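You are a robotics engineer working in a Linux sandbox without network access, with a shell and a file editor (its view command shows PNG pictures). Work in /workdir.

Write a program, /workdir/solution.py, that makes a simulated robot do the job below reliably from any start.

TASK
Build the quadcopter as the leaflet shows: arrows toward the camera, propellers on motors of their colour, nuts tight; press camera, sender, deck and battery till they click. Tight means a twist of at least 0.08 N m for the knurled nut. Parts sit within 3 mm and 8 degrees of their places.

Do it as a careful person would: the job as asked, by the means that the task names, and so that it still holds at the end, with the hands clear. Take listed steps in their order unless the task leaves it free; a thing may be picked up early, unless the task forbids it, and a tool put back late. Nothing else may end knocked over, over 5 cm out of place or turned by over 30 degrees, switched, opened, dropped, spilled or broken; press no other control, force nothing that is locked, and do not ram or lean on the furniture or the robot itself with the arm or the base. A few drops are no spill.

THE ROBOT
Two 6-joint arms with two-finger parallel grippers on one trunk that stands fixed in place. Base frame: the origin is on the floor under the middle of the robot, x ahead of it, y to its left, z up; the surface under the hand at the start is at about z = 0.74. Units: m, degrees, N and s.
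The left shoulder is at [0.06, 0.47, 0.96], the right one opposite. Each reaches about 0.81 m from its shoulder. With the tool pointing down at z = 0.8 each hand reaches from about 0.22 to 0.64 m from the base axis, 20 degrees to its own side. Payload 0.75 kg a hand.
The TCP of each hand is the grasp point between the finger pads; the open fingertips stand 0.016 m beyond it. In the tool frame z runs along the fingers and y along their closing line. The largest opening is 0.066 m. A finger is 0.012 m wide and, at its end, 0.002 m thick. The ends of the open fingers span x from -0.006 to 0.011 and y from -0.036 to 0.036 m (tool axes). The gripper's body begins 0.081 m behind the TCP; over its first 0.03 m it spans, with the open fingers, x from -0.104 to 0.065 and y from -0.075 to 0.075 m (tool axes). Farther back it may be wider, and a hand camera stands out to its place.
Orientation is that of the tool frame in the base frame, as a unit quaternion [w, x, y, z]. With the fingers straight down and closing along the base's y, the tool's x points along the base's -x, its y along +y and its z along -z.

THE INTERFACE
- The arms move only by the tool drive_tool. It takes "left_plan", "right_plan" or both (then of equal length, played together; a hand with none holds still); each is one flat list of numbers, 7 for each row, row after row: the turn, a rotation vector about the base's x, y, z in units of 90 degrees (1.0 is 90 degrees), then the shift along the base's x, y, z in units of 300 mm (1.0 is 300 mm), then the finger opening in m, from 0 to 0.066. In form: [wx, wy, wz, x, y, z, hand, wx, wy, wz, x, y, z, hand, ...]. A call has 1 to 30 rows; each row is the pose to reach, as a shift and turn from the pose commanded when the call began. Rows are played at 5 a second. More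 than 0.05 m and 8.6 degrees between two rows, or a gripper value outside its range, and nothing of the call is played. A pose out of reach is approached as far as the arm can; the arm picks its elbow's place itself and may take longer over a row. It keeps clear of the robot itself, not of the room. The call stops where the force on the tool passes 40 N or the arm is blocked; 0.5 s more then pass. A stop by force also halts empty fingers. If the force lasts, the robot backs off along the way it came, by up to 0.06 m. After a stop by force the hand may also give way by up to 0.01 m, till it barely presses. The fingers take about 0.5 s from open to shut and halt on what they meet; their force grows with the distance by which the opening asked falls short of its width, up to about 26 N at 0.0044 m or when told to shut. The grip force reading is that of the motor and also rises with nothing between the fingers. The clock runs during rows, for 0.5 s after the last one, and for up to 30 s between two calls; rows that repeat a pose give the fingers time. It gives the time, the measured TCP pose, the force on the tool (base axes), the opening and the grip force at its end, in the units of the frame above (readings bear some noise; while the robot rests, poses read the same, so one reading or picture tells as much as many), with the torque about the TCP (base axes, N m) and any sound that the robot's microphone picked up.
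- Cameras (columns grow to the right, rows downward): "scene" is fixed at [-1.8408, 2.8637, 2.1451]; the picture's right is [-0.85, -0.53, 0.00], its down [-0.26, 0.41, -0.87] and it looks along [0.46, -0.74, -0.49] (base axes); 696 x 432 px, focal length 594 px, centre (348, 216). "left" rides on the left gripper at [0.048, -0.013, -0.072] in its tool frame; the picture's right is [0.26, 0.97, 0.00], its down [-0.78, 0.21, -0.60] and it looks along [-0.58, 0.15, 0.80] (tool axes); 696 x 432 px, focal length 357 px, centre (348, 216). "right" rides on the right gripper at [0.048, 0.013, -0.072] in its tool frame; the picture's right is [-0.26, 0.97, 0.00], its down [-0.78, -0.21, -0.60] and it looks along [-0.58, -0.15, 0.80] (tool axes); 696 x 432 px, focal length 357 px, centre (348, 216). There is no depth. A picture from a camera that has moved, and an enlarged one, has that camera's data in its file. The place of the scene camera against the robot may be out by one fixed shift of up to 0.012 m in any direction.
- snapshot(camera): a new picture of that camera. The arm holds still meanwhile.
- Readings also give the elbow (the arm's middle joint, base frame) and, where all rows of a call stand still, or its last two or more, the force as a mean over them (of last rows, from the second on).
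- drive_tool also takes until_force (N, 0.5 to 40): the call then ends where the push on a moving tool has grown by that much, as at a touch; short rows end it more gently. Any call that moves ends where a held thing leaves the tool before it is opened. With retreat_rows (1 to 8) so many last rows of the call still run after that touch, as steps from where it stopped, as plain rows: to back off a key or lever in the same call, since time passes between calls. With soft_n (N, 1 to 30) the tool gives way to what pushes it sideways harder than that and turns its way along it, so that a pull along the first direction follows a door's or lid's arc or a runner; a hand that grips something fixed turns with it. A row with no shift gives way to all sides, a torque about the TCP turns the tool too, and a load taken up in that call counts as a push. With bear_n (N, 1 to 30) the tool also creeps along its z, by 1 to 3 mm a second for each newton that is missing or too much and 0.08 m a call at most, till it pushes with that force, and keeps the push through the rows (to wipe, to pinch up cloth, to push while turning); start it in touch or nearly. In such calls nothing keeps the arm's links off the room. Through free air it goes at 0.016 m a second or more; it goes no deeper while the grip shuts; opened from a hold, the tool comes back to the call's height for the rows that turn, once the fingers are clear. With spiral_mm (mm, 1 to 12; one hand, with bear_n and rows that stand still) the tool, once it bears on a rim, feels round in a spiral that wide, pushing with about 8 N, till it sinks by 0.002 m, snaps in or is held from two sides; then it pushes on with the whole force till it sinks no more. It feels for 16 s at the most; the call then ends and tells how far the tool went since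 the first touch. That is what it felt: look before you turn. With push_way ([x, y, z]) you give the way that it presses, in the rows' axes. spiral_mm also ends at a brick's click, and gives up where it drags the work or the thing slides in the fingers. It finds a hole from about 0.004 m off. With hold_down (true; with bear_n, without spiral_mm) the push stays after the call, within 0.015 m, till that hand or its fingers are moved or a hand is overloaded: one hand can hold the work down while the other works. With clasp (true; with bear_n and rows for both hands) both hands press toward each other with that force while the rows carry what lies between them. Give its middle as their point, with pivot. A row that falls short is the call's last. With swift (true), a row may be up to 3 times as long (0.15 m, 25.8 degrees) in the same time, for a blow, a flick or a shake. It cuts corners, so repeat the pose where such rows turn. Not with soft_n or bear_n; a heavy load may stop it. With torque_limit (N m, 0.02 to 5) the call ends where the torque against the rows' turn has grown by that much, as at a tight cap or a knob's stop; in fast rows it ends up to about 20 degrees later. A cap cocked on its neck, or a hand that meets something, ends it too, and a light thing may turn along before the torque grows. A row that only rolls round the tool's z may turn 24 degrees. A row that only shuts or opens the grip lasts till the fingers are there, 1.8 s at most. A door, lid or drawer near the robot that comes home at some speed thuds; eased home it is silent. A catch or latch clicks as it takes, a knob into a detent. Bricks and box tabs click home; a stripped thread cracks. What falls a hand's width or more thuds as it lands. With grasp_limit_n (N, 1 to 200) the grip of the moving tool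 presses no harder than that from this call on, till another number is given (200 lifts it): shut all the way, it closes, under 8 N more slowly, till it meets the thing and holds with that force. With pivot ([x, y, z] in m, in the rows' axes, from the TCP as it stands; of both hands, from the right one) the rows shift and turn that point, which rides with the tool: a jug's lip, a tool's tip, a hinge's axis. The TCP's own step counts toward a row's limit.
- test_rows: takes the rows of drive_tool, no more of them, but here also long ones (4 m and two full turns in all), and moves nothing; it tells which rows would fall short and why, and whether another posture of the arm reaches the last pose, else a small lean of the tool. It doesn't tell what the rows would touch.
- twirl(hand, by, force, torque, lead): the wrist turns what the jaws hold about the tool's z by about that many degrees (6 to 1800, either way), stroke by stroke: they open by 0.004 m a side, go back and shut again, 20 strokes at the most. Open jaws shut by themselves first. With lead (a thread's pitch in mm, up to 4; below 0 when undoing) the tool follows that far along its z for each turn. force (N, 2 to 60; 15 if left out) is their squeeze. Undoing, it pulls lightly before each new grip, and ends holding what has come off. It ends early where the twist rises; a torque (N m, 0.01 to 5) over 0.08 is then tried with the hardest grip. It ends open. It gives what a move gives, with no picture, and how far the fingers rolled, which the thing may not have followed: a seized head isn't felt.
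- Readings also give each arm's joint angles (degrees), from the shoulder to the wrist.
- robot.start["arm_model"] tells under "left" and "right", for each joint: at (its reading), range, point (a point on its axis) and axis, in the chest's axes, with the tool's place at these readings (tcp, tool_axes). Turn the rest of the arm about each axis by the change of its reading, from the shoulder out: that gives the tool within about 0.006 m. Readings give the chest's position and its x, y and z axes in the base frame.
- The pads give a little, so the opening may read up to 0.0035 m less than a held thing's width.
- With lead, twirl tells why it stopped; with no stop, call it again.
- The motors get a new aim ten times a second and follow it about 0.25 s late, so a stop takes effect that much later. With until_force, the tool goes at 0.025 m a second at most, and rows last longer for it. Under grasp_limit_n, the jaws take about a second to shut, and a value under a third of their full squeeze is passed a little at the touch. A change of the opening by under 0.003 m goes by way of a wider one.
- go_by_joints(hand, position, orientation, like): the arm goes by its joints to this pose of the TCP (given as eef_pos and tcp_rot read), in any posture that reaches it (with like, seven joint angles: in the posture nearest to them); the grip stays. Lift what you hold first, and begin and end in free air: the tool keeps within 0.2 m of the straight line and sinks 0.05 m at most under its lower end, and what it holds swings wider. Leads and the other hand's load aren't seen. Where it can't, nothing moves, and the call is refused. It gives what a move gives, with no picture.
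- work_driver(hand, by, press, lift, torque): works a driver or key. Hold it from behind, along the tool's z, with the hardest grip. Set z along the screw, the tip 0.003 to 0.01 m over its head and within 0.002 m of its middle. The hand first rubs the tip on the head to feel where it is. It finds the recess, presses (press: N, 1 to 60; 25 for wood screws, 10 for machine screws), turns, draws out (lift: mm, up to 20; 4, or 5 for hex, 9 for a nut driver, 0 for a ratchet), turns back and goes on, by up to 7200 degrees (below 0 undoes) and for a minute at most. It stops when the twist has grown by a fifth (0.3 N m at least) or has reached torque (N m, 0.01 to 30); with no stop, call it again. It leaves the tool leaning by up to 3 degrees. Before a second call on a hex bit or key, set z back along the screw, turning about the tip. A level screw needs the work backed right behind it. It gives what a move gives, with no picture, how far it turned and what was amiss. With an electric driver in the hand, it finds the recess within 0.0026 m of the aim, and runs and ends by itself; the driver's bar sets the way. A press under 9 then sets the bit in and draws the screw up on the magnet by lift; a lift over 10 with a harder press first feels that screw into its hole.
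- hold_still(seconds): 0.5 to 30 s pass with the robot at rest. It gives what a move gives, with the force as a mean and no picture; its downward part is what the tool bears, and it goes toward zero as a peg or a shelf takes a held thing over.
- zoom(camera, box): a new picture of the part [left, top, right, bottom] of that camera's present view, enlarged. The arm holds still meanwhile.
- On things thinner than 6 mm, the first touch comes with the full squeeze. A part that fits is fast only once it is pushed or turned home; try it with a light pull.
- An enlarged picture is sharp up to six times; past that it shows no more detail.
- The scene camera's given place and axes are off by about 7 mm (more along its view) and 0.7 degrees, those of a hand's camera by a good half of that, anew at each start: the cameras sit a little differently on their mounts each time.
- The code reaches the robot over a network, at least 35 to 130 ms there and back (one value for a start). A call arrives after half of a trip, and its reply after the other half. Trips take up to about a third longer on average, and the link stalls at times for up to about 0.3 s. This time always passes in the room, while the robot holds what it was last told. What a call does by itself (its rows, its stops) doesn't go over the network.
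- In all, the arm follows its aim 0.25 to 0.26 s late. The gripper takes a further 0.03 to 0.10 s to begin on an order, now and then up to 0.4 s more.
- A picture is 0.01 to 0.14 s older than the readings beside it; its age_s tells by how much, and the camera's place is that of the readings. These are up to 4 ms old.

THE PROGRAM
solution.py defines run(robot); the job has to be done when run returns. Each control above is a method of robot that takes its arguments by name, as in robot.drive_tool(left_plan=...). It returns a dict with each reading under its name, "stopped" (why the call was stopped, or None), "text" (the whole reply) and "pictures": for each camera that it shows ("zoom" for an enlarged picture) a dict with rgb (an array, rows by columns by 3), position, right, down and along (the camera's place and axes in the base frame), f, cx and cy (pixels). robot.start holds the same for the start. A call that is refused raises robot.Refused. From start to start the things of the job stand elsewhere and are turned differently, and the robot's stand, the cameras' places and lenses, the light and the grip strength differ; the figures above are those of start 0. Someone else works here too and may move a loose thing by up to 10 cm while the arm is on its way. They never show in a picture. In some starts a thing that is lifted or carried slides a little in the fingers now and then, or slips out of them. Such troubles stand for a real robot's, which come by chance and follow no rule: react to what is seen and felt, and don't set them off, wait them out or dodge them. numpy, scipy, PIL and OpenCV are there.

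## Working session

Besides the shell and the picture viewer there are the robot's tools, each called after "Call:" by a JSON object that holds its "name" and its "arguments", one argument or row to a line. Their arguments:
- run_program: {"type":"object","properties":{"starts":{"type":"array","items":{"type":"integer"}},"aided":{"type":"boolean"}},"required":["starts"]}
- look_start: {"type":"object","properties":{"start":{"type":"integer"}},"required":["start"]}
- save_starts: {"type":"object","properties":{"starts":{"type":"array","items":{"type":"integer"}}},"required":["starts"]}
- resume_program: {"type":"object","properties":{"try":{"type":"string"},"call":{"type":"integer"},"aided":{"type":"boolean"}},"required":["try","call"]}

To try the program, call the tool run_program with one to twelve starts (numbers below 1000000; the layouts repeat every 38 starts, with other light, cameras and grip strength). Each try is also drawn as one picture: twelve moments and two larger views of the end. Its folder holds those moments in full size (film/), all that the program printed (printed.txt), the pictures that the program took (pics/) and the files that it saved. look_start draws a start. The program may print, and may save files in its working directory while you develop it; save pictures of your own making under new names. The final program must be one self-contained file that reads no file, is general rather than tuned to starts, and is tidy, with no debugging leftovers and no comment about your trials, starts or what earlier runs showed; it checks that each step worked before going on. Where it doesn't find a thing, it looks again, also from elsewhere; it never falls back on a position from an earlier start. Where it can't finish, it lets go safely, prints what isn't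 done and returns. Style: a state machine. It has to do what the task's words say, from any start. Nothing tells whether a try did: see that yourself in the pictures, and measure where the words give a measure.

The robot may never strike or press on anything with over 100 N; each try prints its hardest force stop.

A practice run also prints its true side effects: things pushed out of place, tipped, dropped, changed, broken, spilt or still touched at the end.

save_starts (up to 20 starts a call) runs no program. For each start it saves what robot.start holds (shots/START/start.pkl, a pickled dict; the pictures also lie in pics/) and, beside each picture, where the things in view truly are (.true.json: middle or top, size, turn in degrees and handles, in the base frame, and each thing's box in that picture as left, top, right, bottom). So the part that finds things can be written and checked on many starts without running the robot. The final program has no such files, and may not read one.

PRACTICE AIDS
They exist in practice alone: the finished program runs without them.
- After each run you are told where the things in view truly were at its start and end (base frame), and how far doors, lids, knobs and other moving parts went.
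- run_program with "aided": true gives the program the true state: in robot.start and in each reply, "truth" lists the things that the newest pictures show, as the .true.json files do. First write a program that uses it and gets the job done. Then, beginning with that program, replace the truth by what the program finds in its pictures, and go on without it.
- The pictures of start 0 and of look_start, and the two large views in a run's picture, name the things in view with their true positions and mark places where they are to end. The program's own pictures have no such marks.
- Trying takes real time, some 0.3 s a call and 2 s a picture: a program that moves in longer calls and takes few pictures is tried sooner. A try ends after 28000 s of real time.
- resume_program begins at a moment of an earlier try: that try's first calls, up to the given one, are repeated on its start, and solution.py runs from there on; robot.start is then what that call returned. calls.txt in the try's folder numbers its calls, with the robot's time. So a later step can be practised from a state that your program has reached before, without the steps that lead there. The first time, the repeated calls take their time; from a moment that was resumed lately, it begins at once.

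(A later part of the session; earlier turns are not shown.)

```bash
cd /workdir; cat src/a_geom.py src/c_shapes.py
```

```text
"""Builds the quadcopter of the leaflet with two soft arms and their hand cameras.

Lengths are in mm and poses are 4 x 4 matrices in the base frame. Every part has its origin in
the middle of its underside, z up and its front toward -y.
"""
import enum
import functools
import itertools
from collections import namedtuple

import cv2
import numpy as np
from scipy.spatial import ConvexHull, cKDTree
from scipy.spatial.transform import Rotation

cv2.setNumThreads(1)

# ---------------------------------------------------------------------------- geometry

TABLE = 740.0
UP = np.array([0.0, 0.0, 1.0])


def unit(v):
    v = np.asarray(v, float)
    return v / (np.linalg.norm(v, axis=-1, keepdims=True) + 1e-12)


def norm(v):
    return float(np.linalg.norm(v))


def turn(vector):
    """The rotation matrix of a rotation vector in degrees."""
    return cv2.Rodrigues(np.radians(np.asarray(vector, float)))[0]


def turn_vector(R):
    return np.degrees(Rotation.from_matrix(R).as_rotvec())


def rx(angle):
    return turn([angle, 0, 0])


def ry(angle):
    return turn([0, angle, 0])


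def rz(angle):
    return turn([0, 0, angle])


def pose(p=(0, 0, 0), R=None):
    T = np.eye(4)
    T[:3, 3] = p
    if R is not None:
        T[:3, :3] = R
    return T


def inv(T):
    return pose(-T[:3, :3].T @ T[:3, 3], T[:3, :3].T)


def apply(T, points):
    return np.asarray(points, float) @ T[:3, :3].T + T[:3, 3]


def apply_all(poses, points):
    return points @ poses[:, :3, :3].transpose(0, 2, 1) + poses[:, None, :3, 3]


def raised(T, height):
    return T + pose(height * UP) - np.eye(4)


def shifted(T, shift):
    return pose(T[:3, 3] + shift, T[:3, :3])


def nudged(T, step):
    """T turned about its own origin by step[:3] and shifted by step[3:], in base axes."""
    return pose(T[:3, 3] + step[3:], turn(step[:3]) @ T[:3, :3])


def difference(A, B):
    """The step that nudges B into A."""
    return np.r_[turn_vector(A[:3, :3] @ B[:3, :3].T), A[:3, 3] - B[:3, 3]]


def yaw_of(T):
    return float(np.degrees(np.arctan2(T[1, 0] - T[0, 1], T[0, 0] + T[1, 1])))


def tilt_of(T):
    return float(np.degrees(np.arccos(np.clip(T[2, 2], -1, 1))))


def on_table(T):
    return pose([T[0, 3], T[1, 3], TABLE], rz(yaw_of(T)))


def wrapped(angle):
    return (angle + 180.0) % 360.0 - 180.0


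def swing(a, b):
    """The least rotation that takes direction a to direction b."""
    a, b = unit(a), unit(b)
    axis = np.cross(a, b)
    return turn(unit(axis) * np.degrees(np.arctan2(norm(axis), a @ b)))


def spread(tilt, yaw, side, height):
    """The covariance of a pose, from standard deviations in base axes."""
    return np.diag(np.square([tilt, tilt, yaw, side, side, height], dtype=float))


# ---------------------------------------------------------------------------- kinematics

HANDS = ('left', 'right')
SIDE = {'left': 1.0, 'right': -1.0}
SHOULDER = {'left': np.array([60.0, 470.0, 960.0]), 'right': np.array([60.0, -470.0, 960.0])}
JOINT_SIGN = {'left': np.array([-1.0, 1, 1, -1, 1, -1]), 'right': np.ones(6)}
JOINT_LOW = np.array([-169.0, -98, 20, -80, 20, -169])
JOINT_HIGH = np.array([169.0, 68.3, 172, 80, 120, 169])
JOINT_AXES = np.eye(3)[[2, 1, 1, 2, 1, 2]]
LINKS = np.array([[0, 0, 0], [59.5, 0, 300], [0, 0, 200], [0, 0, 100], [0, 0, 104.7], [0, 0, 95]])


def link_poses(hand, q):
    """The pose of each link at its joint, and last that of the tool."""
    p, R, poses = SHOULDER[hand], np.eye(3), []
    for axis, angle, link in zip(JOINT_AXES, q, LINKS):
        R = R @ turn(axis * angle)
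        poses.append(pose(p, R))
        p = p + R @ link
    return poses + [pose(p, R)]


def forward(hand, q):
    return link_poses(hand, q)[-1]


def inverse(hand, T):
    """Elbow-up joint angles for one tool pose or a stack of them; NaN where out of reach."""
    R = T[..., :3, :3]
    w = T[..., :3, 3] - 199.7 * R[..., 2] - SHOULDER[hand]
    upper, fore, crank = np.hypot(59.5, 300), 300.0, np.arctan2(59.5, 300)
    out = np.hypot(w[..., 0], w[..., 1])
    cosine = (out ** 2 + w[..., 2] ** 2 - upper ** 2 - fore ** 2) / (2 * upper * fore)
    bend = np.arccos(np.where(np.abs(cosine) <= 1, cosine, np.nan))
    q1 = np.arctan2(w[..., 1], w[..., 0])
    q2 = (np.arctan2(out, w[..., 2]) - crank
          - np.arctan2(fore * np.sin(bend), upper + fore * np.cos(bend)))
    q3 = bend + crank
    c1, s1, c, s = np.cos(q1), np.sin(q1), np.cos(q2 + q3), np.sin(q2 + q3)
    forearm = np.stack([np.stack([c1 * c, s1 * c, -s], -1), np.stack([-s1, c1, 0 * s], -1),
                        np.stack([c1 * s, s1 * s, c], -1)], -2)
    M = forearm @ R
    q4 = np.arctan2(M[..., 1, 2], M[..., 0, 2])
    q5 = np.arccos(np.clip(M[..., 2, 2], -1, 1))
    q6 = np.arctan2(M[..., 2, 1], -M[..., 2, 0])
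    return np.degrees(np.stack([q1, q2, q3, q4, q5, q6], -1))


def nominal_mount(hand):
    """The camera's pose in the tool frame."""
    return pose([48.3, -12.9 * SIDE[hand], -73.0], rz(165 * SIDE[hand]) @ ry(36.7) @ rz(-90))


def jacobian(hand, q, point):
    """The turn of the tool and the shift of a point that rides with it, per degree of each joint."""
    links = np.array(link_poses(hand, q)[:6])
    axes = np.einsum('nij,nj->ni', links[:, :3, :3], JOINT_AXES)
    return np.c_[axes, np.radians(np.cross(axes, point - links[:, :3, 3]))].T


def slack(hand, q):
    """How far each joint sags under gravity, and how far friction keeps it behind its aim."""
    links = np.array(link_poses(hand, q))
    joints = links[:, :3, 3]
    middles = np.r_[(joints[:5] + joints[1:6]) / 2, joints[5:6]]
    weights = 9.81e-3 * np.array([0, 0.8, 0.35, 0.4, 0.15, 0.8])
    load = np.array([links[i, :3, :3] @ JOINT_AXES[i]
                     @ np.cross(UP, weights[i:] @ (middles[i:] - joints[i])) for i in range(6)])
    return (load * [0, 0.141, 0.107, 0.7, 0.3, 0],
            np.array([0.1, 0.33 + 0.064 * load[1], 0.44, 0.17, 0.22, 0.22]))
# ---------------------------------------------------------------------------- the gripper

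OPEN = 66.0
TIP = np.array([3.5, 0.0, 16.0])


def finger_solids(width, grow=0.0, length=48.0, traced=False):
    """The tapered ends of the two fingers and their roots, in the tool frame."""
    def section(back, bulge=0.0):
        return [[x, width / 2 + y, TIP[2] - back + (grow if back == 0 else 0)]
                for x in (-1.5 - 0.355 * back - grow, 8.5 + 0.204 * back + bulge + grow)
                for y in (0.098 * back - grow, min(1.55 + 0.435 * back, 25.5) + grow)]

    end = np.array(section(0) + section(length))
    root = np.array(section(47) + section(56, 9.5) + section(66, 10) + section(80))
    return [Hull(corners * [1, side, 1], DARK, traced and corners is end)
            for corners in (end, root) for side in (-1, 1)]


def rectangle(x0, x1, y0, y1, z, spacing):
    xs, ys = (np.linspace(a, b, 2 + int(abs(b - a) / spacing)) for a, b in ((x0, x1), (y0, y1)))
    return [(x, y, z) for x in xs for y in ys if x in xs[[0, -1]] or y in ys[[0, -1]]]


@functools.lru_cache(None)
def gripper_points(shut, opened):
    """Points round the fingertips as they move between two openings, and round the rest."""
    def fingers(backs, spacing):
        return [point for back in backs for side in (-1, 1) for point in rectangle(
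            -1.5 - 0.355 * back, 8.5 + 0.204 * back + 10 * (back > 47),
            side * (shut / 2 + 0.098 * back), side * (opened / 2 + min(1.55 + 0.435 * back, 25.5)),
            TIP[2] - back, spacing)]

    rail, camera = [(-32, 20, 77, -72), (-36, 26, 77, -98)], [(30, 60, 24, -70), (40, 68, 24, -82)]
    block = [(-104, -60, 26, -95), (-114, -60, 26, -125), (-50, 45, 45, -160), (-55, 55, 55, -220)]
    body = [point for x0, x1, y, z in rail + camera + block for point in rectangle(x0, x1, -y, y, z, 14)]
    return np.array(fingers((0, 4, 9, 15), 3.5)), np.array(fingers((22, 30, 40, 52, 66, 80), 9) + body)


# ---------------------------------------------------------------------------- the kit

CORNERS = ((-1, -1), (1, -1), (1, 1), (-1, 1))
PLATE, MOTOR_TOP = 11.0, 30.0
STACK_PINS = [(15.25 * i, 15.25 * j) for i, j in CORNERS]
DECK_PINS = [(17.0 * i, 46.0 * j) for i, j in CORNERS]
MOTORS = [(82.0 * i, 82.0 * j) for i, j in CORNERS]
MOTOR_COLOURS = (BLUE, GREEN, BLUE, GREEN)


def fence(y, half_x, half_y, wall, low, high, material):
    return [solid for i in (-1, 1) for solid in (
        box(i * (half_x + wall / 2), y, wall / 2, half_y, low, high, material),
        box(0, y + i * (half_y + wall / 2), half_x + wall, wall / 2, low, high, material))]


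def carbon(outline, low, high, T=np.eye(4)):
    """A carbon plate: its sides mirror the table, so only its top face is traced."""
    return [prism(outline, high - 0.1, high, DARK, T=T),
            prism(outline, low, high - 0.1, METAL, False, T)]


def frame_solids(colours):
    half = [(15, -77), (23.9, -52), (23.9, 52), (16, 76)]
    solids = carbon(half + [(-x, y) for x, y in half], 6, PLATE)
    for (x, y), colour in zip(MOTORS, colours):
        solids += carbon([(20, 6.9), (20, -6.9), (105, -6.9), (105, 6.9)], 6, 10.8,
                         pose(R=rz(np.degrees(np.arctan2(y, x)))))
        solids += [rod(x, y, 7, 0, 6, METAL, False),
                   rod(x, y, 15.3, 10.7, 10.8, DARK), rod(x, y, 15.3, 6, 10.7, METAL, False),
                   rod(x, y, 13.9, 10.8, 26.4, METAL, False), rod(x, y, 13.9, 26.4, 28.9, colour),
                   rod(x, y, 13, 28.4, MOTOR_TOP, colour), rod(x, y, 2.4, MOTOR_TOP, 46, METAL)]
        solids += [box(9, 0, 2.47, 2.08, 29.6, MOTOR_TOP + 0.02, DARK,
                       T=pose([x, y, 0], rz(60 * k))) for k in range(6)]
    solids += [rod(x, y, 1.45, PLATE, 30.7, METAL) for x, y in STACK_PINS]
    solids += [rod(x, y, 1.95, PLATE, 44, METAL) for x, y in DECK_PINS]
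    solids += fence(-64, 9.95, 8.45, 2.4, PLATE, 14.8, ORANGE)
    solids += [box(11.55 * i, -64, 0.8, 7.9, 14.6, 18.8, ORANGE) for i in (-1, 1)]
    solids += fence(64, 12.45, 7.45, 2.1, PLATE, 15.9, GREY)
    return solids + arrow(-40.75, -33.9, -28.7, 5.5, 1.95, PLATE)


def grommets(material):
    return [solid for x, y in STACK_PINS
            for solid in (rod(x, y, 3.1, 0, 5.65, material), hole(x, y, 1.7, 5.65))]


def power_board_solids():
    solids = [box(0, 0, 21.95, 20.95, 1.9, 3.55, RED), box(0, 0, 11.55, 13.85, 3.55, 4.9, RED)]
    for i in (-1, 1):
        solids.append(box(5 * i, 18.1, 3.05, 2.65, 3.3, 3.65, METAL))
        solids += [box(17.5 * i, 7 * k, 2.3, 2.7, 3.3, 4.6, DARK) for k in (-1, 0, 1)]
    return solids + grommets(DARK) + arrow(-9.3, -0.87, 5.6, 6.7, 2.4, 4.9)


def flight_board_solids():
    return [box(0, 0, 18.95, 18.95, 1.95, 3.55, BLUE), box(15, 0, 2.3, 6.1, 3.55, 5.2, WHITE),
            box(0, 0, 5.05, 5.05, 3.55, 4.6, DARK, T=pose([0, 5, 0], rz(45))),
            box(-14.4, 0, 3, 4.2, 3.55, 5.8, METAL),
            *grommets(YELLOW), *arrow(-15.5, -8.4, -3, 5.7, 2.05, 3.55)]


def spacer_solids():
    return [box(0, 0, 19, 19, 0, 5, ORANGE), hole(0, 0, 10.9, 5),
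            *[hole(x, y, 1.92, 5) for x, y in STACK_PINS]]


def camera_solids():
    lens = pose([0, 0, 12.2], rx(90))
    return [box(0, 0, 9.45, 7.9, 0, 19.9, WHITE), rod(0, 0, 5.4, 7.9, 12.5, DARK, T=lens),
            rod(0, 0, 6.95, 12.5, 18.1, DARK, T=lens)]


def sender_solids():
    return [box(0, 0, 12, 6.9, 0, 14.3, METAL), rod(0, 0, 3, 14.3, 20, METAL, False),
            rod(0, 0, 1.5, 20, 35.1, DARK), rod(0, 0, 5.55, 35.1, 42.2, RED),
            rod(0, 0, 4.3, 41.7, 44.1, RED)]


def deck_solids():
    return [*carbon([(22 * i, 54 * j) for i, j in CORNERS], 0, 3),
            *fence(0, 17.9, 36.45, 3, 3, 12, ORANGE), *[hole(x, y, 2.7, 3) for x, y in DECK_PINS]]


def battery_solids():
    return [box(0, 0, 17.2, 35.7, 0.5, 29.6, YELLOW),
            *[box(0, y, 7.8, 0.5, 16.3, 24.6, DARK) for y in (-35.6, 35.6)]]


def propeller_solids(colour):
    pitch = 1 if colour == BLUE else -1
    stations = ((6, 3.2, 1.7), (12, 3.7, 2.5), (20, 5.65, 3.0), (30, 6.95, 2.8), (42, 6.9, 2.2),
                (54, 5.3, 1.35), (60, 3.75, 0.85), (63.3, 1.0, 0.1))
    cuts = [[[x, way * pitch * y, 4 + way * z + skin] for way in (-1, 1) for skin in (-0.2, 0.2)]
            for x, y, z in stations]
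    return [rod(0, 0, 6.85, 0, 7.9, colour), hole(0, 0, 2.47, 7.9),
            *[Hull(np.array(a + b) * [way, way, 1], colour)
              for way in (-1, 1) for a, b in zip(cuts, cuts[1:])]]


def tube_solids(radius, bore, height, material):
    return [rod(0, 0, radius, 0, height, material), hole(0, 0, bore, height), hole(0, 0, bore, 0)]


TRAY = np.array([130.0, 150.0])
RIM = Shape(fence(0, *TRAY - 3.2, 3.2, 0, 14, GREY) + [box(0, 0, *TRAY - 3, 0, 4, GREY, False)])
ELECTRONICS_RESTS = Shape([*[box(x, 54, 3, 30, 4, 11, GREY) for x in (-87, -63)],
                           *[box(70, y, 10, 10, 4, 11, GREY) for y in (-95, -25, 45)],
                           *[rod(x, y, 2, 4, 14, GREY) for x in (-90, -46) for y in (-100, -50)]])


Grasp = namedtuple('Grasp', 'T width cost')


def grasp_pose(yaw, pitch, height, aside=0.0):
    """The tool's pose on a part, leaning about the line along which it closes."""
    R = rz(yaw) @ ry(180 - pitch)
    lean = R[:, 2] * [1, 1, 0]
    return pose((height + 3 * norm(lean)) * UP + 1.2 * lean + aside * rz(yaw)[:, 0] - R @ TIP, R)


class Kind:
    """What there is to know about one kind of part.

    mark: the colour that gives it away, where that is, and the size range of its patch.
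    holds: (yaw of the tool, width, fingertip heights with the best first).
    aside: how far off its middle it may be held.
    entry: how far above its seat it meets the first pin or wall.
    period: the turn after which it looks the same; reversible: so it does upside down.
    twins: the turns after which it only has the same outline.
    rests: the ways it can lie besides upright; lean: how far from level it tends to lie.
    quality: the least share of its edges that must show for it to count as seen.
    """

    def __init__(self, name, solids, mark, holds, entry=0, period=360, reversible=False, twins=(),
                 rests=(), lean=0.5, clicks=False, quality=0.2, aside=0):
        self.name, self.shape, self.holds, self.entry = name, Shape(solids), holds, entry
        self.colour, self.mark, self.sizes = mark[0], np.array(mark[1], float), mark[2:]
        self.period, self.twins, self.rests = period, twins, [np.eye(3), *rests]
        self.lean, self.clicks, self.quality = lean, clicks, quality
        self.height = self.shape.corners[:, 2].max()
        flips = [pose(), pose(self.height * UP, rx(180))][:1 + reversible]
        self.symmetries = np.array([pose(R=rz(yaw)) @ flip for flip in flips
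                                    for yaw in range(0, 360, period or 15)])
        steepest = 90 if rests else 45
        self.grasps = [Grasp(grasp_pose(yaw + flip, pitch, height, off), width, 1.5 * rank + bool(off))
                       for yaw, width, heights in holds for rank, height in enumerate(heights)
                       for flip in (0, 180)[:1 + (period == 360)]
                       for pitch in range(-steepest, steepest + 1, 5) for off in {0, -aside, aside}]

    def tugs(self):
        """Crooked or far-off grasps that only serve to drag it nearer."""
        if self in FRAMES:
            holds = [(pose([x, y, 0]), yaw, 27.8, 19, 0) for x, y in MOTORS for yaw in range(0, 180, 15)]
        else:
            holds = [(pose(off * np.ptp(self.shape.corners @ rz(yaw)[:, 0]) * rz(yaw)[:, 0]), yaw + twist,
                      min(width + abs(twist) * (0.2 + width / 200), 53), heights[0], abs(twist) / 5)
                     for yaw, width, heights in self.holds for twist in (-35, -20, 0, 20, 35)
                     for off in (-0.27, 0, 0.27)]
        return [Grasp(T @ grasp_pose(yaw + flip, pitch, height), width, cost)
                for T, yaw, width, height, cost in holds for flip in (0, 180)
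                for pitch in range(-45, 46, 5)]


FRAMES = [Kind('frame', frame_solids(colours), (ORANGE, (0, -64, 15), 12, 45), [(90, 47.8, (5,))])
          for colours in (MOTOR_COLOURS, MOTOR_COLOURS[::-1])]
POWER_BOARD = Kind('power board', power_board_solids(), (RED, (0, 0, 4), 30, 62),
                   [(90, 43.9, (-0.3,)), (0, 41.9, (-0.3,))], 21, twins=(90, 180, 270))
SPACER = Kind('spacer', spacer_solids(), (ORANGE, (0, 0, 3), 30, 60), [(0, 38, (1.5,))], 15.4,
              period=90)
FLIGHT_BOARD = Kind('flight board', flight_board_solids(), (BLUE, (0, 0, 3), 25, 56),
                    [(90, 37.9, (-0.3,)), (0, 37.9, (-0.3,))], 10.4, twins=(90, 180, 270),
                    quality=0.16)
CAMERA = Kind('camera', camera_solids(), (WHITE, (0, 0, 10), 3, 24), [(90, 18.9, (12, 15.5))], 7.8,
              rests=(rx(-90), ry(90), ry(-90), ry(180)), clicks=True, quality=0.33, aside=3)
SENDER = Kind('sender', sender_solids(), (RED, (0, 0, 40), 7, 24),
              [(90, 24, (8, 11)), (0, 13.8, (8, 11))], 4.9, period=180, rests=(rx(90), ry(90)),
              clicks=True, quality=0.33, aside=3)
STANDOFF = Kind('standoff', tube_solids(4.95, 2.4, 28, PURPLE), (PURPLE, (0, 0, 14), 7, 60),
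                [(0, 9.9, (18, 22))], 35, period=0, reversible=True, rests=(rx(90),))
DECK = Kind('deck', deck_solids(), (ORANGE, (0, 0, 8), 65, 105), [(90, 41.8, (6, 8.5))], 7,
            period=180, lean=5, clicks=True, aside=22)
PROPELLERS = {colour: Kind(name + ' propeller', propeller_solids(colour),
                           (colour, (0, 0, 4), 105, 145), [(0, 13.7, (3,))], 17, period=180)
              for name, colour in (('blue', BLUE), ('green', GREEN))}
NUT = Kind('nut', tube_solids(8.3, 2.5, 12, METAL), (HOLE, (0, 0, 12), 1.5, 10),
           [(0, 16.6, (4, 7.5))], 4, period=0, reversible=True, quality=0.42)
BATTERY = Kind('battery', battery_solids(), (YELLOW, (0, 0, 18), 62, 115), [(90, 34.4, (16, 21))],
               9, period=180, lean=2, clicks=True, aside=9)
KIT = {BATTERY: 1, DECK: 1, POWER_BOARD: 1, SPACER: 1, FLIGHT_BOARD: 1, PROPELLERS[BLUE]: 2,
       PROPELLERS[GREEN]: 2, SENDER: 1, STANDOFF: 4, NUT: 4, CAMERA: 1}
NUT_LOOSE, NUT_TIGHT = 43.0, 38.0


class Step:
    """One part's place on the frame, the part that sits there, and whether it is fast."""

    def __init__(self, kind, x, y, z):
        self.kind, self.seat, self.part, self.done = kind, pose([x, y, z]), None, False


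def leaflet(frame):
    """The steps in the leaflet's order."""
    colours = MOTOR_COLOURS if frame is FRAMES[0] else MOTOR_COLOURS[::-1]
    return [Step(POWER_BOARD, 0, 0, PLATE), Step(SPACER, 0, 0, 16.6), Step(FLIGHT_BOARD, 0, 0, 21.6),
            Step(CAMERA, 0, -64, PLATE), Step(SENDER, 0, 64, PLATE),
            *[Step(STANDOFF, x, y, PLATE) for x, y in DECK_PINS], Step(DECK, 0, 0, 39),
            *[Step(PROPELLERS[colour], x, y, MOTOR_TOP) for (x, y), colour in zip(MOTORS, colours)],
            *[Step(NUT, x, y, NUT_LOOSE) for x, y in MOTORS], Step(BATTERY, 0, 0, 42)]
```

```bash
cd /workdir; cat src/h_room.py src/i_plan.py
```

```text
# ---------------------------------------------------------------------------- the table

MAP_CORNER, MAP_SIZE, COARSE = np.array([100.0, -760.0]), np.array([760, 1520]), 4


def coarse_cells():
    cells = np.stack(np.meshgrid(*map(np.arange, MAP_SIZE // COARSE), indexing='ij'), -1)
    return np.dstack([MAP_CORNER + COARSE * (cells + 0.5), np.full(cells.shape[:2], TABLE)])


def table_survey(views):
    """For each cell of the table, the share of its views that show wood, and a step along x."""
    points = coarse_cells()
    seen, wood, step = np.zeros((3, *points.shape[:2]), np.float32)
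    for view in views:
        free = view.clear(points) & (unit(view.eye - points)[..., 2] > 0.5)
        here, nearer, farther = (view.at(view.project(points[free] + [x, 0, 0])[0])
                                 for x in (0, -3, 3))
        seen[free] += 1
        wood[free] += suits(WOOD, here)
        step[free] += suits(WOOD, farther) * ramp(
            np.linalg.norm(np.float32(farther) - nearer, axis=1), 8, 25)
    return np.where(seen, wood / seen.clip(1), 0.5), step / seen.clip(1)


def find_trays(views, wood_share):
    """The poses of the left and the right tray, as rectangles of grey within wood."""
    cells = COARSE * np.stack(np.meshgrid(*[np.arange(-54, 55)] * 2, indexing='ij'), -1)
    best, best_yaw = np.zeros((2, *wood_share.shape))
    for yaw in np.arange(-180, 0, 2.0):
        beyond = (np.abs(cells @ rz(yaw)[:2, :2]) - TRAY).max(-1)
        border = np.float32(np.sign(beyond) * (np.abs(beyond) < 20))
        score = cv2.filter2D(wood_share - 0.5, -1, border / np.abs(border).sum(),
                             borderType=cv2.BORDER_CONSTANT)
        best_yaw[score > best] = yaw
        best = np.maximum(best, score)
    trays, cov = [], spread(0.05, 3, 6, 0.3)
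    for _ in HANDS:
        i, j = np.unravel_index(best.argmax(), best.shape)
        best[:, max(0, j - 60):j + 60] = 0
        T = pose([*MAP_CORNER + COARSE * np.array([i + 0.5, j + 0.5]), TABLE], rz(best_yaw[i, j]))
        near = sorted(views, key=lambda view: -view.inside(
            view.project(apply(T, RIM.corners))[0]).mean())
        trays.append(refine(RIM, T, near[:4], T, cov).T)
    return sorted(trays, key=lambda T: -T[1, 3])


def find_table_edge(step_share, trays):
    """The table's near edge as x at y = 0 and its slope. It is at least as near as the trays."""
    limit = min(apply(T, RIM.corners)[:, 0].min() for T in trays)
    y = np.arange(-500, 500, COARSE)
    best = 0.35, limit, 0.0
    for x, slope in itertools.product(np.arange(limit - 150, limit, 2), np.arange(-0.1, 0.1, 0.005)):
        i, j = ((np.c_[x + slope * y, y] - MAP_CORNER) // COARSE).astype(int).clip(0).T
        best = max(best, (step_share[i, j].mean(), x, slope))
    return best[1:]


class Thing:
    """A part, the frame or a tray, where it was last seen. A mounted part rides on the frame."""

    def __init__(self, shape, T, kind=None):
        self.shape, self.T, self.kind, self.seat = shape, T, kind, None

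    @property
    def middle(self):
        return apply(self.T, self.shape.middle)

    def distance(self, point):
        local = apply(inv(self.T), [point])
        if norm(local - self.shape.middle) > self.shape.radius + 20:
            return np.inf
        return min(solid.distance(local)[0] for solid in self.shape.solids)


class Heights:
    """A map of how high things stand above the table, one cell to a millimetre."""

    def __init__(self, ground, things=()):
        self.cells, self.grown = ground.copy(), {}
        for thing in things:
            for solid in thing.shape.solids:
                corners = apply(thing.T, solid.corners)
                outline = np.int32(corners[:, :2] - MAP_CORNER).clip(0, MAP_SIZE - 1)
                (x0, y0), (x1, y1) = outline.min(0), outline.max(0) + 1
                patch = np.zeros((x1 - x0, y1 - y0), np.uint8)
                cv2.fillConvexPoly(patch, cv2.convexHull(np.int32(outline[:, ::-1] - [y0, x0])),
                                   float(corners[:, 2].max() - TABLE))
                self.cells[x0:x1, y0:y1] = np.maximum(self.cells[x0:x1, y0:y1], patch)

    def under(self, points, margin=0):
        """The z of the highest thing within a margin round each point."""
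        if margin not in self.grown:
            disc = cv2.getStructuringElement(cv2.MORPH_ELLIPSE, (2 * margin + 1,) * 2)
            self.grown[margin] = cv2.dilate(self.cells, disc)
        return TABLE + on_map(self.grown[margin], points)

    def clearance(self, points, margin):
        return (points[..., 2] - self.under(points, margin)).min(-1)


def on_map(cells, points):
    index = (points[..., :2] - MAP_CORNER).astype(np.int32).clip(0, MAP_SIZE - 1)
    return cells[index[..., 0], index[..., 1]]


class Room:
    """The table and what stands on it. Until it is surveyed, it is taken to be crowded."""

    def __init__(self):
        self.frame, self.trays, self.parts = None, [], []
        x = coarse_cells()[..., 0]
        self.set_ground(np.maximum(75, 1.6 * (x - 570)), x < 0)

    def set_ground(self, heights, bare):
        """Takes the coarse maps of things that aren't of the kit, and of the bare table."""
        x, y, _ = coarse_cells().transpose(2, 0, 1)
        robot = np.maximum(98 * (x < 200), 255 * (np.hypot(x - 60, np.abs(y) - 470) < 100))
        self.ground, self.bare = (
            np.uint8(cells).repeat(COARSE, 0).repeat(COARSE, 1)
            for cells in (np.maximum(heights, robot).clip(0, 255), bare))

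    def survey(self, views):
        """Maps the trays, the table's edge and other things: the wide one is the leaning leaflet."""
        wood, step = table_survey(views)
        left, right = find_trays(views, wood)
        self.trays = [Thing(RIM, left), Thing(RIM, right), Thing(ELECTRONICS_RESTS, left)]
        cells = coarse_cells()
        edge, slope = find_table_edge(step, (left, right))
        table = cells[..., 0] > edge + slope * cells[..., 1]
        kit = Heights(0 * self.ground, self.trays + [self.frame]).under(cells, 4) > TABLE
        others = morph(morph(np.uint8((wood < 0.4) & table & ~kit), cv2.MORPH_CLOSE, 2),
                       cv2.MORPH_OPEN, 17)
        count, labels, boxes, _ = cv2.connectedComponentsWithStats(others)
        heights = np.zeros(wood.shape)
        for label in range(1, count):
            region = morph(np.uint8(labels == label), cv2.MORPH_DILATE, 5) & (wood < 0.4) & ~kit
            if boxes[label, cv2.CC_STAT_WIDTH] * COARSE > 360:
                heights += 1.5 * COARSE * np.maximum.accumulate(region, axis=0).cumsum(0)
            else:
                heights += 76 * region
        self.set_ground(heights, table & (heights == 0) & (np.abs(cells[..., 1]) < 600))

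    def things(self):
        return self.trays + self.parts + [self.frame] * (self.frame is not None)

    def assembly(self):
        return [self.frame] + [part for part in self.parts if part.seat is not None]

    def loose(self, kind=None):
        return [part for part in self.parts if part.seat is None and kind in (None, part.kind)]

    def with_riders(self, thing):
        return self.assembly() if thing is self.frame else [thing]

    def points_of(self, thing):
        """Points on a thing and on what rides on it, in its own axes."""
        return np.concatenate([apply(inv(thing.T) @ rider.T, rider.shape.points)
                               for rider in self.with_riders(thing)])

    def put(self, thing, T):
        thing.T = T
        for rider in self.with_riders(thing)[1:]:
            rider.T = T @ rider.seat

    def around(self, thing):
        """The shapes and poses of what may hide a thing."""
        return [(other.shape, other.T) for other in self.things() if other is not thing
                and norm(other.middle - thing.middle) < other.shape.radius + thing.shape.radius + 30]

    def floor(self, points):
        """The z of the table or of a tray's floor under each point."""
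        inside = [(np.abs(apply(inv(tray.T), points)[..., :2]) < TRAY).all(-1) for tray in self.trays]
        return TABLE + 4.0 * np.any(inside, axis=0)

    def heights(self, without=()):
        return Heights(self.ground, [thing for thing in self.things() if thing not in without])

    def missing(self, kind):
        return KIT[kind] - sum(part.kind is kind for part in self.parts)

    def find_parts(self, views):
        """Adds the parts of the kit that these views show and that aren't known yet."""
        for kind in filter(self.missing, KIT):
            found, heights, tries = {}, self.heights(), 20
            for point in marks(kind, views):
                sure = [thing for thing, quality in found.items() if quality > kind.quality + 0.15]
                if len(sure) >= self.missing(kind) or not tries:
                    break
                known = self.parts + [self.frame] + sure
                if not on_map(self.bare, point) or any(t.distance(point) < 3 for t in known):
                    continue
                fit, tries = fit_part(kind, point, views), tries - 1
                thing, corners = Thing(kind.shape, fit.T, kind), apply(fit.T, kind.shape.corners)
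                rests = TABLE - 10 < corners[:, 2].min() < heights.under(corners, 8).max() + 17
                same = [t for t in found if norm((t.middle - thing.middle)[:2]) < 9.5]
                if rests and all(t.distance(thing.middle) > 2 for t in known) and all(
                        found[t] < fit.quality for t in same):
                    found = {t: quality for t, quality in found.items() if t not in same}
                    found[thing] = fit.quality
            best = sorted(found, key=found.get, reverse=True)
            for thing in best[:self.missing(kind)]:
                if found[thing] > kind.quality:
                    sunk = self.floor(thing.middle) - apply(thing.T, kind.shape.corners)[:, 2].min()
                    thing.T = raised(thing.T, max(sunk, 0))
                    self.parts.append(thing)
# ---------------------------------------------------------------------------- planning

REGRASP, FRAME_MOVE, EASY_REACH = 4.0, 8.0, 572.0
FINGER_ROOM = ((13, 3, 0.0), (8, 1, 1.5), (5, 0, 5.0), (3, 0, 9.0))

Move = namedtuple('Move', 'cost thing hand grasp start start_gap goal goal_gap index dragged step')


class Planner:
    """Chooses the next pick and place. A leaning tool, tight room and each regrasp add cost."""

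    def __init__(self, room, hands):
        self.room, self.hands = room, hands

    @staticmethod
    def finger_room(tools, width, heights):
        """For each tool pose, the cost of the room round it and how far the fingers may open."""
        cost, gap = np.full(len(tools), np.inf), np.zeros(len(tools))
        for extra, margin, price in FINGER_ROOM:
            tips, body = gripper_points(width + 2 * margin + 2, width + extra)
            which = np.flatnonzero(np.isinf(cost))
            which = which[heights.clearance(apply_all(tools[which], tips), margin) > -1.8]
            which = which[heights.clearance(apply_all(tools[which], body), margin + 2) > margin]
            cost[which], gap[which] = price, extra
        return cost, gap

    def ways(self, kind, grasps, poses, heights):
        """Cost, finger gap and best symmetry of each grasp, for each pose of a part and each hand."""
        tools = poses[:, None, None] @ kind.symmetries[:, None] @ np.array([g.T for g in grasps])
        widths = np.broadcast_to([g.width for g in grasps], tools.shape[:3])
        tilt, roll = np.degrees(np.arccos(np.clip([-tools[..., 2, 2], tools[..., 2, 1]], -1, 1)))
        level = (tilt < 53) & (np.abs(roll - 90) < 30)
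        cost, gap = np.full((2, *tilt.shape), np.inf), np.zeros(tilt.shape)
        for own, hand in zip(cost, self.hands):
            q = hand.joints_for(tools[level])
            strain = 0.002 * np.abs(q[:, 5]) + 3 * ramp(q[:, 2], 46, 24) ** 2 + ramp(np.abs(q[:, 5]), 155, 169)
            reached = hand.reaches(tools[level]) & hand.reaches(raised(tools[level], 50))
            own[level] = np.where(reached, strain, np.inf)
        for width in {g.width for g in grasps}:
            which = np.isfinite(cost).any(0) & (widths == width)
            price, gap[which] = self.finger_room(tools[which], width, heights)
            cost[:, which] += price
        cost += (tilt / 20) ** 2 + ((roll - 90) / 15) ** 2 + [g.cost / 2 for g in grasps]
        best = cost.argmin(2)
        gap = gap[np.arange(len(poses))[:, None], best, np.arange(len(grasps))]
        return np.array([cost.min(2), gap, best]).transpose(0, 2, 1, 3)

    def spots(self, part, heights):
        """Free places to set a part down, upright or as it lies: between the hands and near it."""
        kind, side = part.kind, np.sign(part.T[1, 3])
        grid = np.array([(x, y, 0.0) for x in range(250, 600, 14) for y in range(-448, 449, 14)])
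        grid[:, 2] = self.room.floor(grid)
        between = np.max([np.linalg.norm(grid - SHOULDER[hand], axis=1) for hand in HANDS], 0)
        near = np.linalg.norm(grid - [380, 250 * side, TABLE], axis=1)
        rest = max(kind.rests, key=lambda R: R[2] @ part.T[2, :3])
        turns = [rz(yaw) for yaw in range(0, kind.period or 1, 30)]
        if abs(part.T[2, 2]) < 0.7 and len(kind.rests) > 1:
            turns += [rz(yaw) @ (rest if kind.period else rx(90)) for yaw in range(0, 360, 30)]
        poses = []
        for R in turns:
            middle = R @ kind.shape.middle * [1, 1, 0] + (kind.shape.corners @ R[2]).min() * UP
            points = grid[:, None] + kind.shape.points @ R.T - middle
            free = (heights.under(points, 10) <= grid[:, 2:]).all(1)
            free &= on_map(self.room.bare, points - [15, 0, 0]).all(1)
            for distance, count in ((between, 6), (near, 3)):
                left = free.copy()
                for _ in range(count):
                    if left.any():
                        point = grid[left][distance[left].argmin()]
                        left &= np.linalg.norm(grid - point, axis=1) > 30
                        poses.append(pose(point - middle, R))
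        return np.array(poses).reshape(-1, 4, 4)

    def transfer(self, thing, goals, heights, extra=0.0, dragged=False):
        """The first move of the cheapest way to bring a thing to one of the goals, or None."""
        kind, grasps = thing.kind, thing.kind.tugs() if dragged else thing.kind.grasps
        holder = [hand for hand in self.hands if hand.load is thing]
        grasps = grasps + [Grasp(inv(hand.hold), hand.held_width, 0) for hand in holder]
        start = self.ways(kind, grasps, thing.T[None], heights)[:, 0]
        for hand in holder:
            start[0] = np.inf
            start[:, self.hands.index(hand), -1] = 0
        ends, extra = self.ways(kind, grasps, goals, heights), extra + np.zeros(len(goals))
        direct = (start[0] + ends[0]).min(initial=np.inf)
        if direct > REGRASP + 1 and thing is not self.room.frame and not dragged:
            spots = self.spots(thing, heights)
            stops = self.ways(kind, grasps, spots, heights)
            onward = ends[0].min(0, initial=np.inf)
            for _ in range(2):
                rest = (stops[0] + onward).min((1, 2)) + REGRASP
                onward = np.minimum(onward, (stops[0] + rest[:, None, None]).min(0, initial=np.inf))
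            goals, ends, extra = np.r_[goals, spots], np.hstack([ends, stops]), np.r_[extra, rest]
        total = start[0] + ends[0] + extra[:, None, None]
        if not np.isfinite(total).any():
            return None
        index, hand, grasp = np.unravel_index(total.argmin(), total.shape)
        (_, start_gap, first), (_, goal_gap, last) = start[:, hand, grasp], ends[:, index, hand, grasp]
        first, last = kind.symmetries[[int(first), int(last)]]
        return Move(total.min(), thing, self.hands[hand], grasps[grasp]._replace(T=last @ grasps[grasp].T),
                    thing.T @ first @ inv(last), start_gap, goals[index], goal_gap, index, dragged, None)

    def mounting(self, steps, without=()):
        """The cheapest move toward one of some steps of the same kind, or None."""
        frame = self.room.frame.T
        steps = [step for step in steps if step.kind is not NUT or any(
            hand.reaches(raised(frame @ step.seat @ grasp_pose(yaw, 0, 4), 15), 42)
            for hand in self.hands for yaw in (0, 180))]
        goals = np.array([frame @ step.seat for step in steps]).reshape(-1, 4, 4)
        parts = self.room.loose(steps[0].kind) if steps else []
        parts = [hand.load for hand in self.hands if hand.load in parts] or parts
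        moves = [self.transfer(part, goals, self.room.heights([part, *without])) for part in parts]
        move = min(filter(None, moves), key=lambda move: move.cost, default=None)
        return move._replace(step=steps[move.index]) if move and move.index < len(steps) else move

    def clearing(self, part, keep_free=()):
        """A move that takes a loose part to a free spot, or None."""
        others = [thing for thing in self.room.things() if thing is not part]
        spots = self.spots(part, Heights(self.room.ground, others + list(keep_free)))
        distance = np.linalg.norm(spots[:, :2, 3] - part.T[:2, 3], axis=1)
        extra = distance / 100 + 9 * (distance < 50) * bool(keep_free)
        return self.transfer(part, spots, self.room.heights([part]), extra)

    def unblocking(self, steps):
        """A move that takes away the neighbour that is in the way of the next step, or None."""
        for part in self.room.loose(steps[0].kind):
            for other in self.room.loose():
                gap = norm(other.middle - part.middle) - other.shape.radius - part.shape.radius
                if other is not part and gap < 60 and self.mounting(steps, [other]):
                    move = self.clearing(other, [part])
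                    if move:
                        return move
        return None

    def effort(self, places, steps):
        """A rough cost of the coming steps, for each place of the frame."""
        total = np.zeros(len(places))
        for order, step in enumerate(steps):
            costs, reaches = [], []
            for hand in HANDS:
                out = ((places @ step.seat)[:, :3, 3] - SHOULDER[hand]) * [1, 1, 0]
                reaches.append(np.linalg.norm(out, axis=1) - EASY_REACH)
                along = [np.abs((unit(out) * (places[:, :3, :3] @ rz(yaw)[:, 0])).sum(1))
                         for hold in step.kind.holds
                         for yaw in range(hold[0], hold[0] + 180, step.kind.period or 15)]
                sine = reaches[-1] / (215 * np.max(along, 0) + 1)
                far = [norm((part.middle - SHOULDER[hand])[:2]) > 640
                       for part in self.room.loose(step.kind)] or [0]
                costs.append(2 * (np.degrees(np.arcsin(sine.clip(0, 1))) / 20) ** 2
                             + 5 * np.mean(far) + 0.3 * ramp(reaches[-1], -40, 0))
            unturnable = 12 * (step.kind is NUT) * (np.min(reaches, 0) > 0)
            total += 0.9 ** order * np.minimum(np.min(costs, 0) + unturnable, 14)
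        return total

    def frame_places(self):
        """The places where the frame could stand if no loose part were in the way."""
        room, frame = self.room, self.room.frame
        points = room.points_of(frame)
        points = points[np.abs(points[:, :2]).max(1) > 75][::2]
        feet = np.array([(x, y, 0.0) for x, y in MOTORS])
        fixed, places = Heights(room.ground, room.trays), []
        grid = np.array([pose([x, y, TABLE]) for x in range(300, 561, 10) for y in range(-300, 301, 12)])
        for yaw in range(0, 360, 10):
            row = grid @ pose(R=rz(yaw))
            row = row[on_map(room.bare, apply_all(row, feet) - [24, 0, 0]).all(1)]
            places.append(row[fixed.clearance(apply_all(row, points), 9) > -1])
        return np.concatenate(places)

    def blocking(self, thing, places):
        """Which loose parts are in the way of a thing, for each of some places."""
        shadow = Heights(0 * self.room.ground, self.room.with_riders(thing))
        back, loose = thing.T @ np.linalg.inv(places), self.room.loose()
        blocked = np.zeros((len(places), len(loose)), bool)
        for column, part in zip(blocked.T, loose):
            if part is not thing:
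                column[:] = shadow.under(apply_all(back @ part.T, part.shape.points), 12).max(1) > TABLE
        return blocked

    def making_room(self, move, places):
        """The move itself if these places are free for its thing, else one that clears them."""
        thing = move.thing
        parts = itertools.compress(self.room.loose(), self.blocking(thing, places).any(0))
        ghosts = [Thing(rider.shape, shifted(place @ inv(thing.T) @ rider.T, [7 * i, 7 * j, 0]))
                  for place in places for rider in self.room.with_riders(thing) for i, j in CORNERS]
        moves = [self.clearing(part, ghosts) for part in parts] + [move]
        return moves[0] if all(moves) else None

    def relocating(self, steps, ready, needed):
        """A move toward a place of the frame that is better, or one that works at all, or None."""
        room, frame, here = self.room, self.room.frame, self.room.frame.T
        places = self.frame_places()
        blocked = self.blocking(frame, places)
        in_hand = any(hand.load is frame for hand in self.hands)
        extra = (self.effort(places, steps) + (1000 if in_hand else 5) * blocked.sum(1)
                 + np.linalg.norm((places - here) @ np.diag([40, 0, 0, 1]), axis=(1, 2)) / 200)
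        limit = np.inf if needed else self.effort(here[None], steps)[0] - FRAME_MOVE
        for _ in range(6):
            best = np.argsort(extra)[:400]
            best = best[extra[best] < limit]
            move = self.transfer(frame, places[best], room.heights(room.assembly()), extra[best])
            if not move or move.cost > limit:
                return self.dragging(frame) if len(best) and not move and not in_hand else None
            place = places[best[move.index]]
            in_the_way = list(itertools.compress(room.loose(), blocked[best[move.index]]))
            room.put(frame, place)
            works = (not ready or any(part.kind is ready[0].kind for part in in_the_way)
                     or self.mounting(ready, in_the_way))
            room.put(frame, here)
            move = works and self.making_room(move, place[None])
            if move:
                return move
            extra[np.linalg.norm((places - place) @ [100, 0, 0, 1], axis=1) < 35] = np.inf
        return None

    def dragging(self, thing):
        """A move that slides a thing toward the robot if no hand can lift it, or None."""
        room, kind = self.room, thing.kind
        heights, fixed = room.heights(room.with_riders(thing)), Heights(room.ground, room.trays)
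        if np.isfinite(self.ways(kind, kind.grasps, thing.T[None], heights)[0]).any():
            return None
        lanes, extra = [], []
        for angle, length in itertools.product(range(105, 256, 15), (25, 45, 70)):
            lane = np.array([shifted(thing.T, part * length * rz(angle)[:, 0]) for part in (0.3, 0.6, 1)])
            if fixed.clearance(apply_all(lane, room.points_of(thing)), 3).min() > -3:
                lanes.append(lane)
                extra.append(min(self.ways(kind, kind.grasps, lane[2:], fixed)[0].min(), 20 - length / 20)
                             + 5 * self.blocking(thing, lane).any(0).sum())
        move = lanes and self.transfer(thing, np.array(lanes)[:, 2], heights, np.array(extra), True)
        return self.making_room(move, lanes[move.index]) if move else None

    def plan(self, steps):
        """The next move for the steps that are still to do, or None."""
        kind = steps[0].kind
        ready = [step for step in steps if step.kind is kind and not step.part]
        for hand in self.hands:
            if hand.load is self.room.frame:
                return self.relocating(steps, [], True)
            if hand.load:
                return hand.load.kind is kind and self.mounting(ready) or self.clearing(hand.load)
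        return (self.relocating(steps, ready, False) or self.mounting(ready) or self.unblocking(ready)
                or next(filter(None, map(self.dragging, self.room.loose(kind))), None)
                or self.relocating(steps, ready, True))
```

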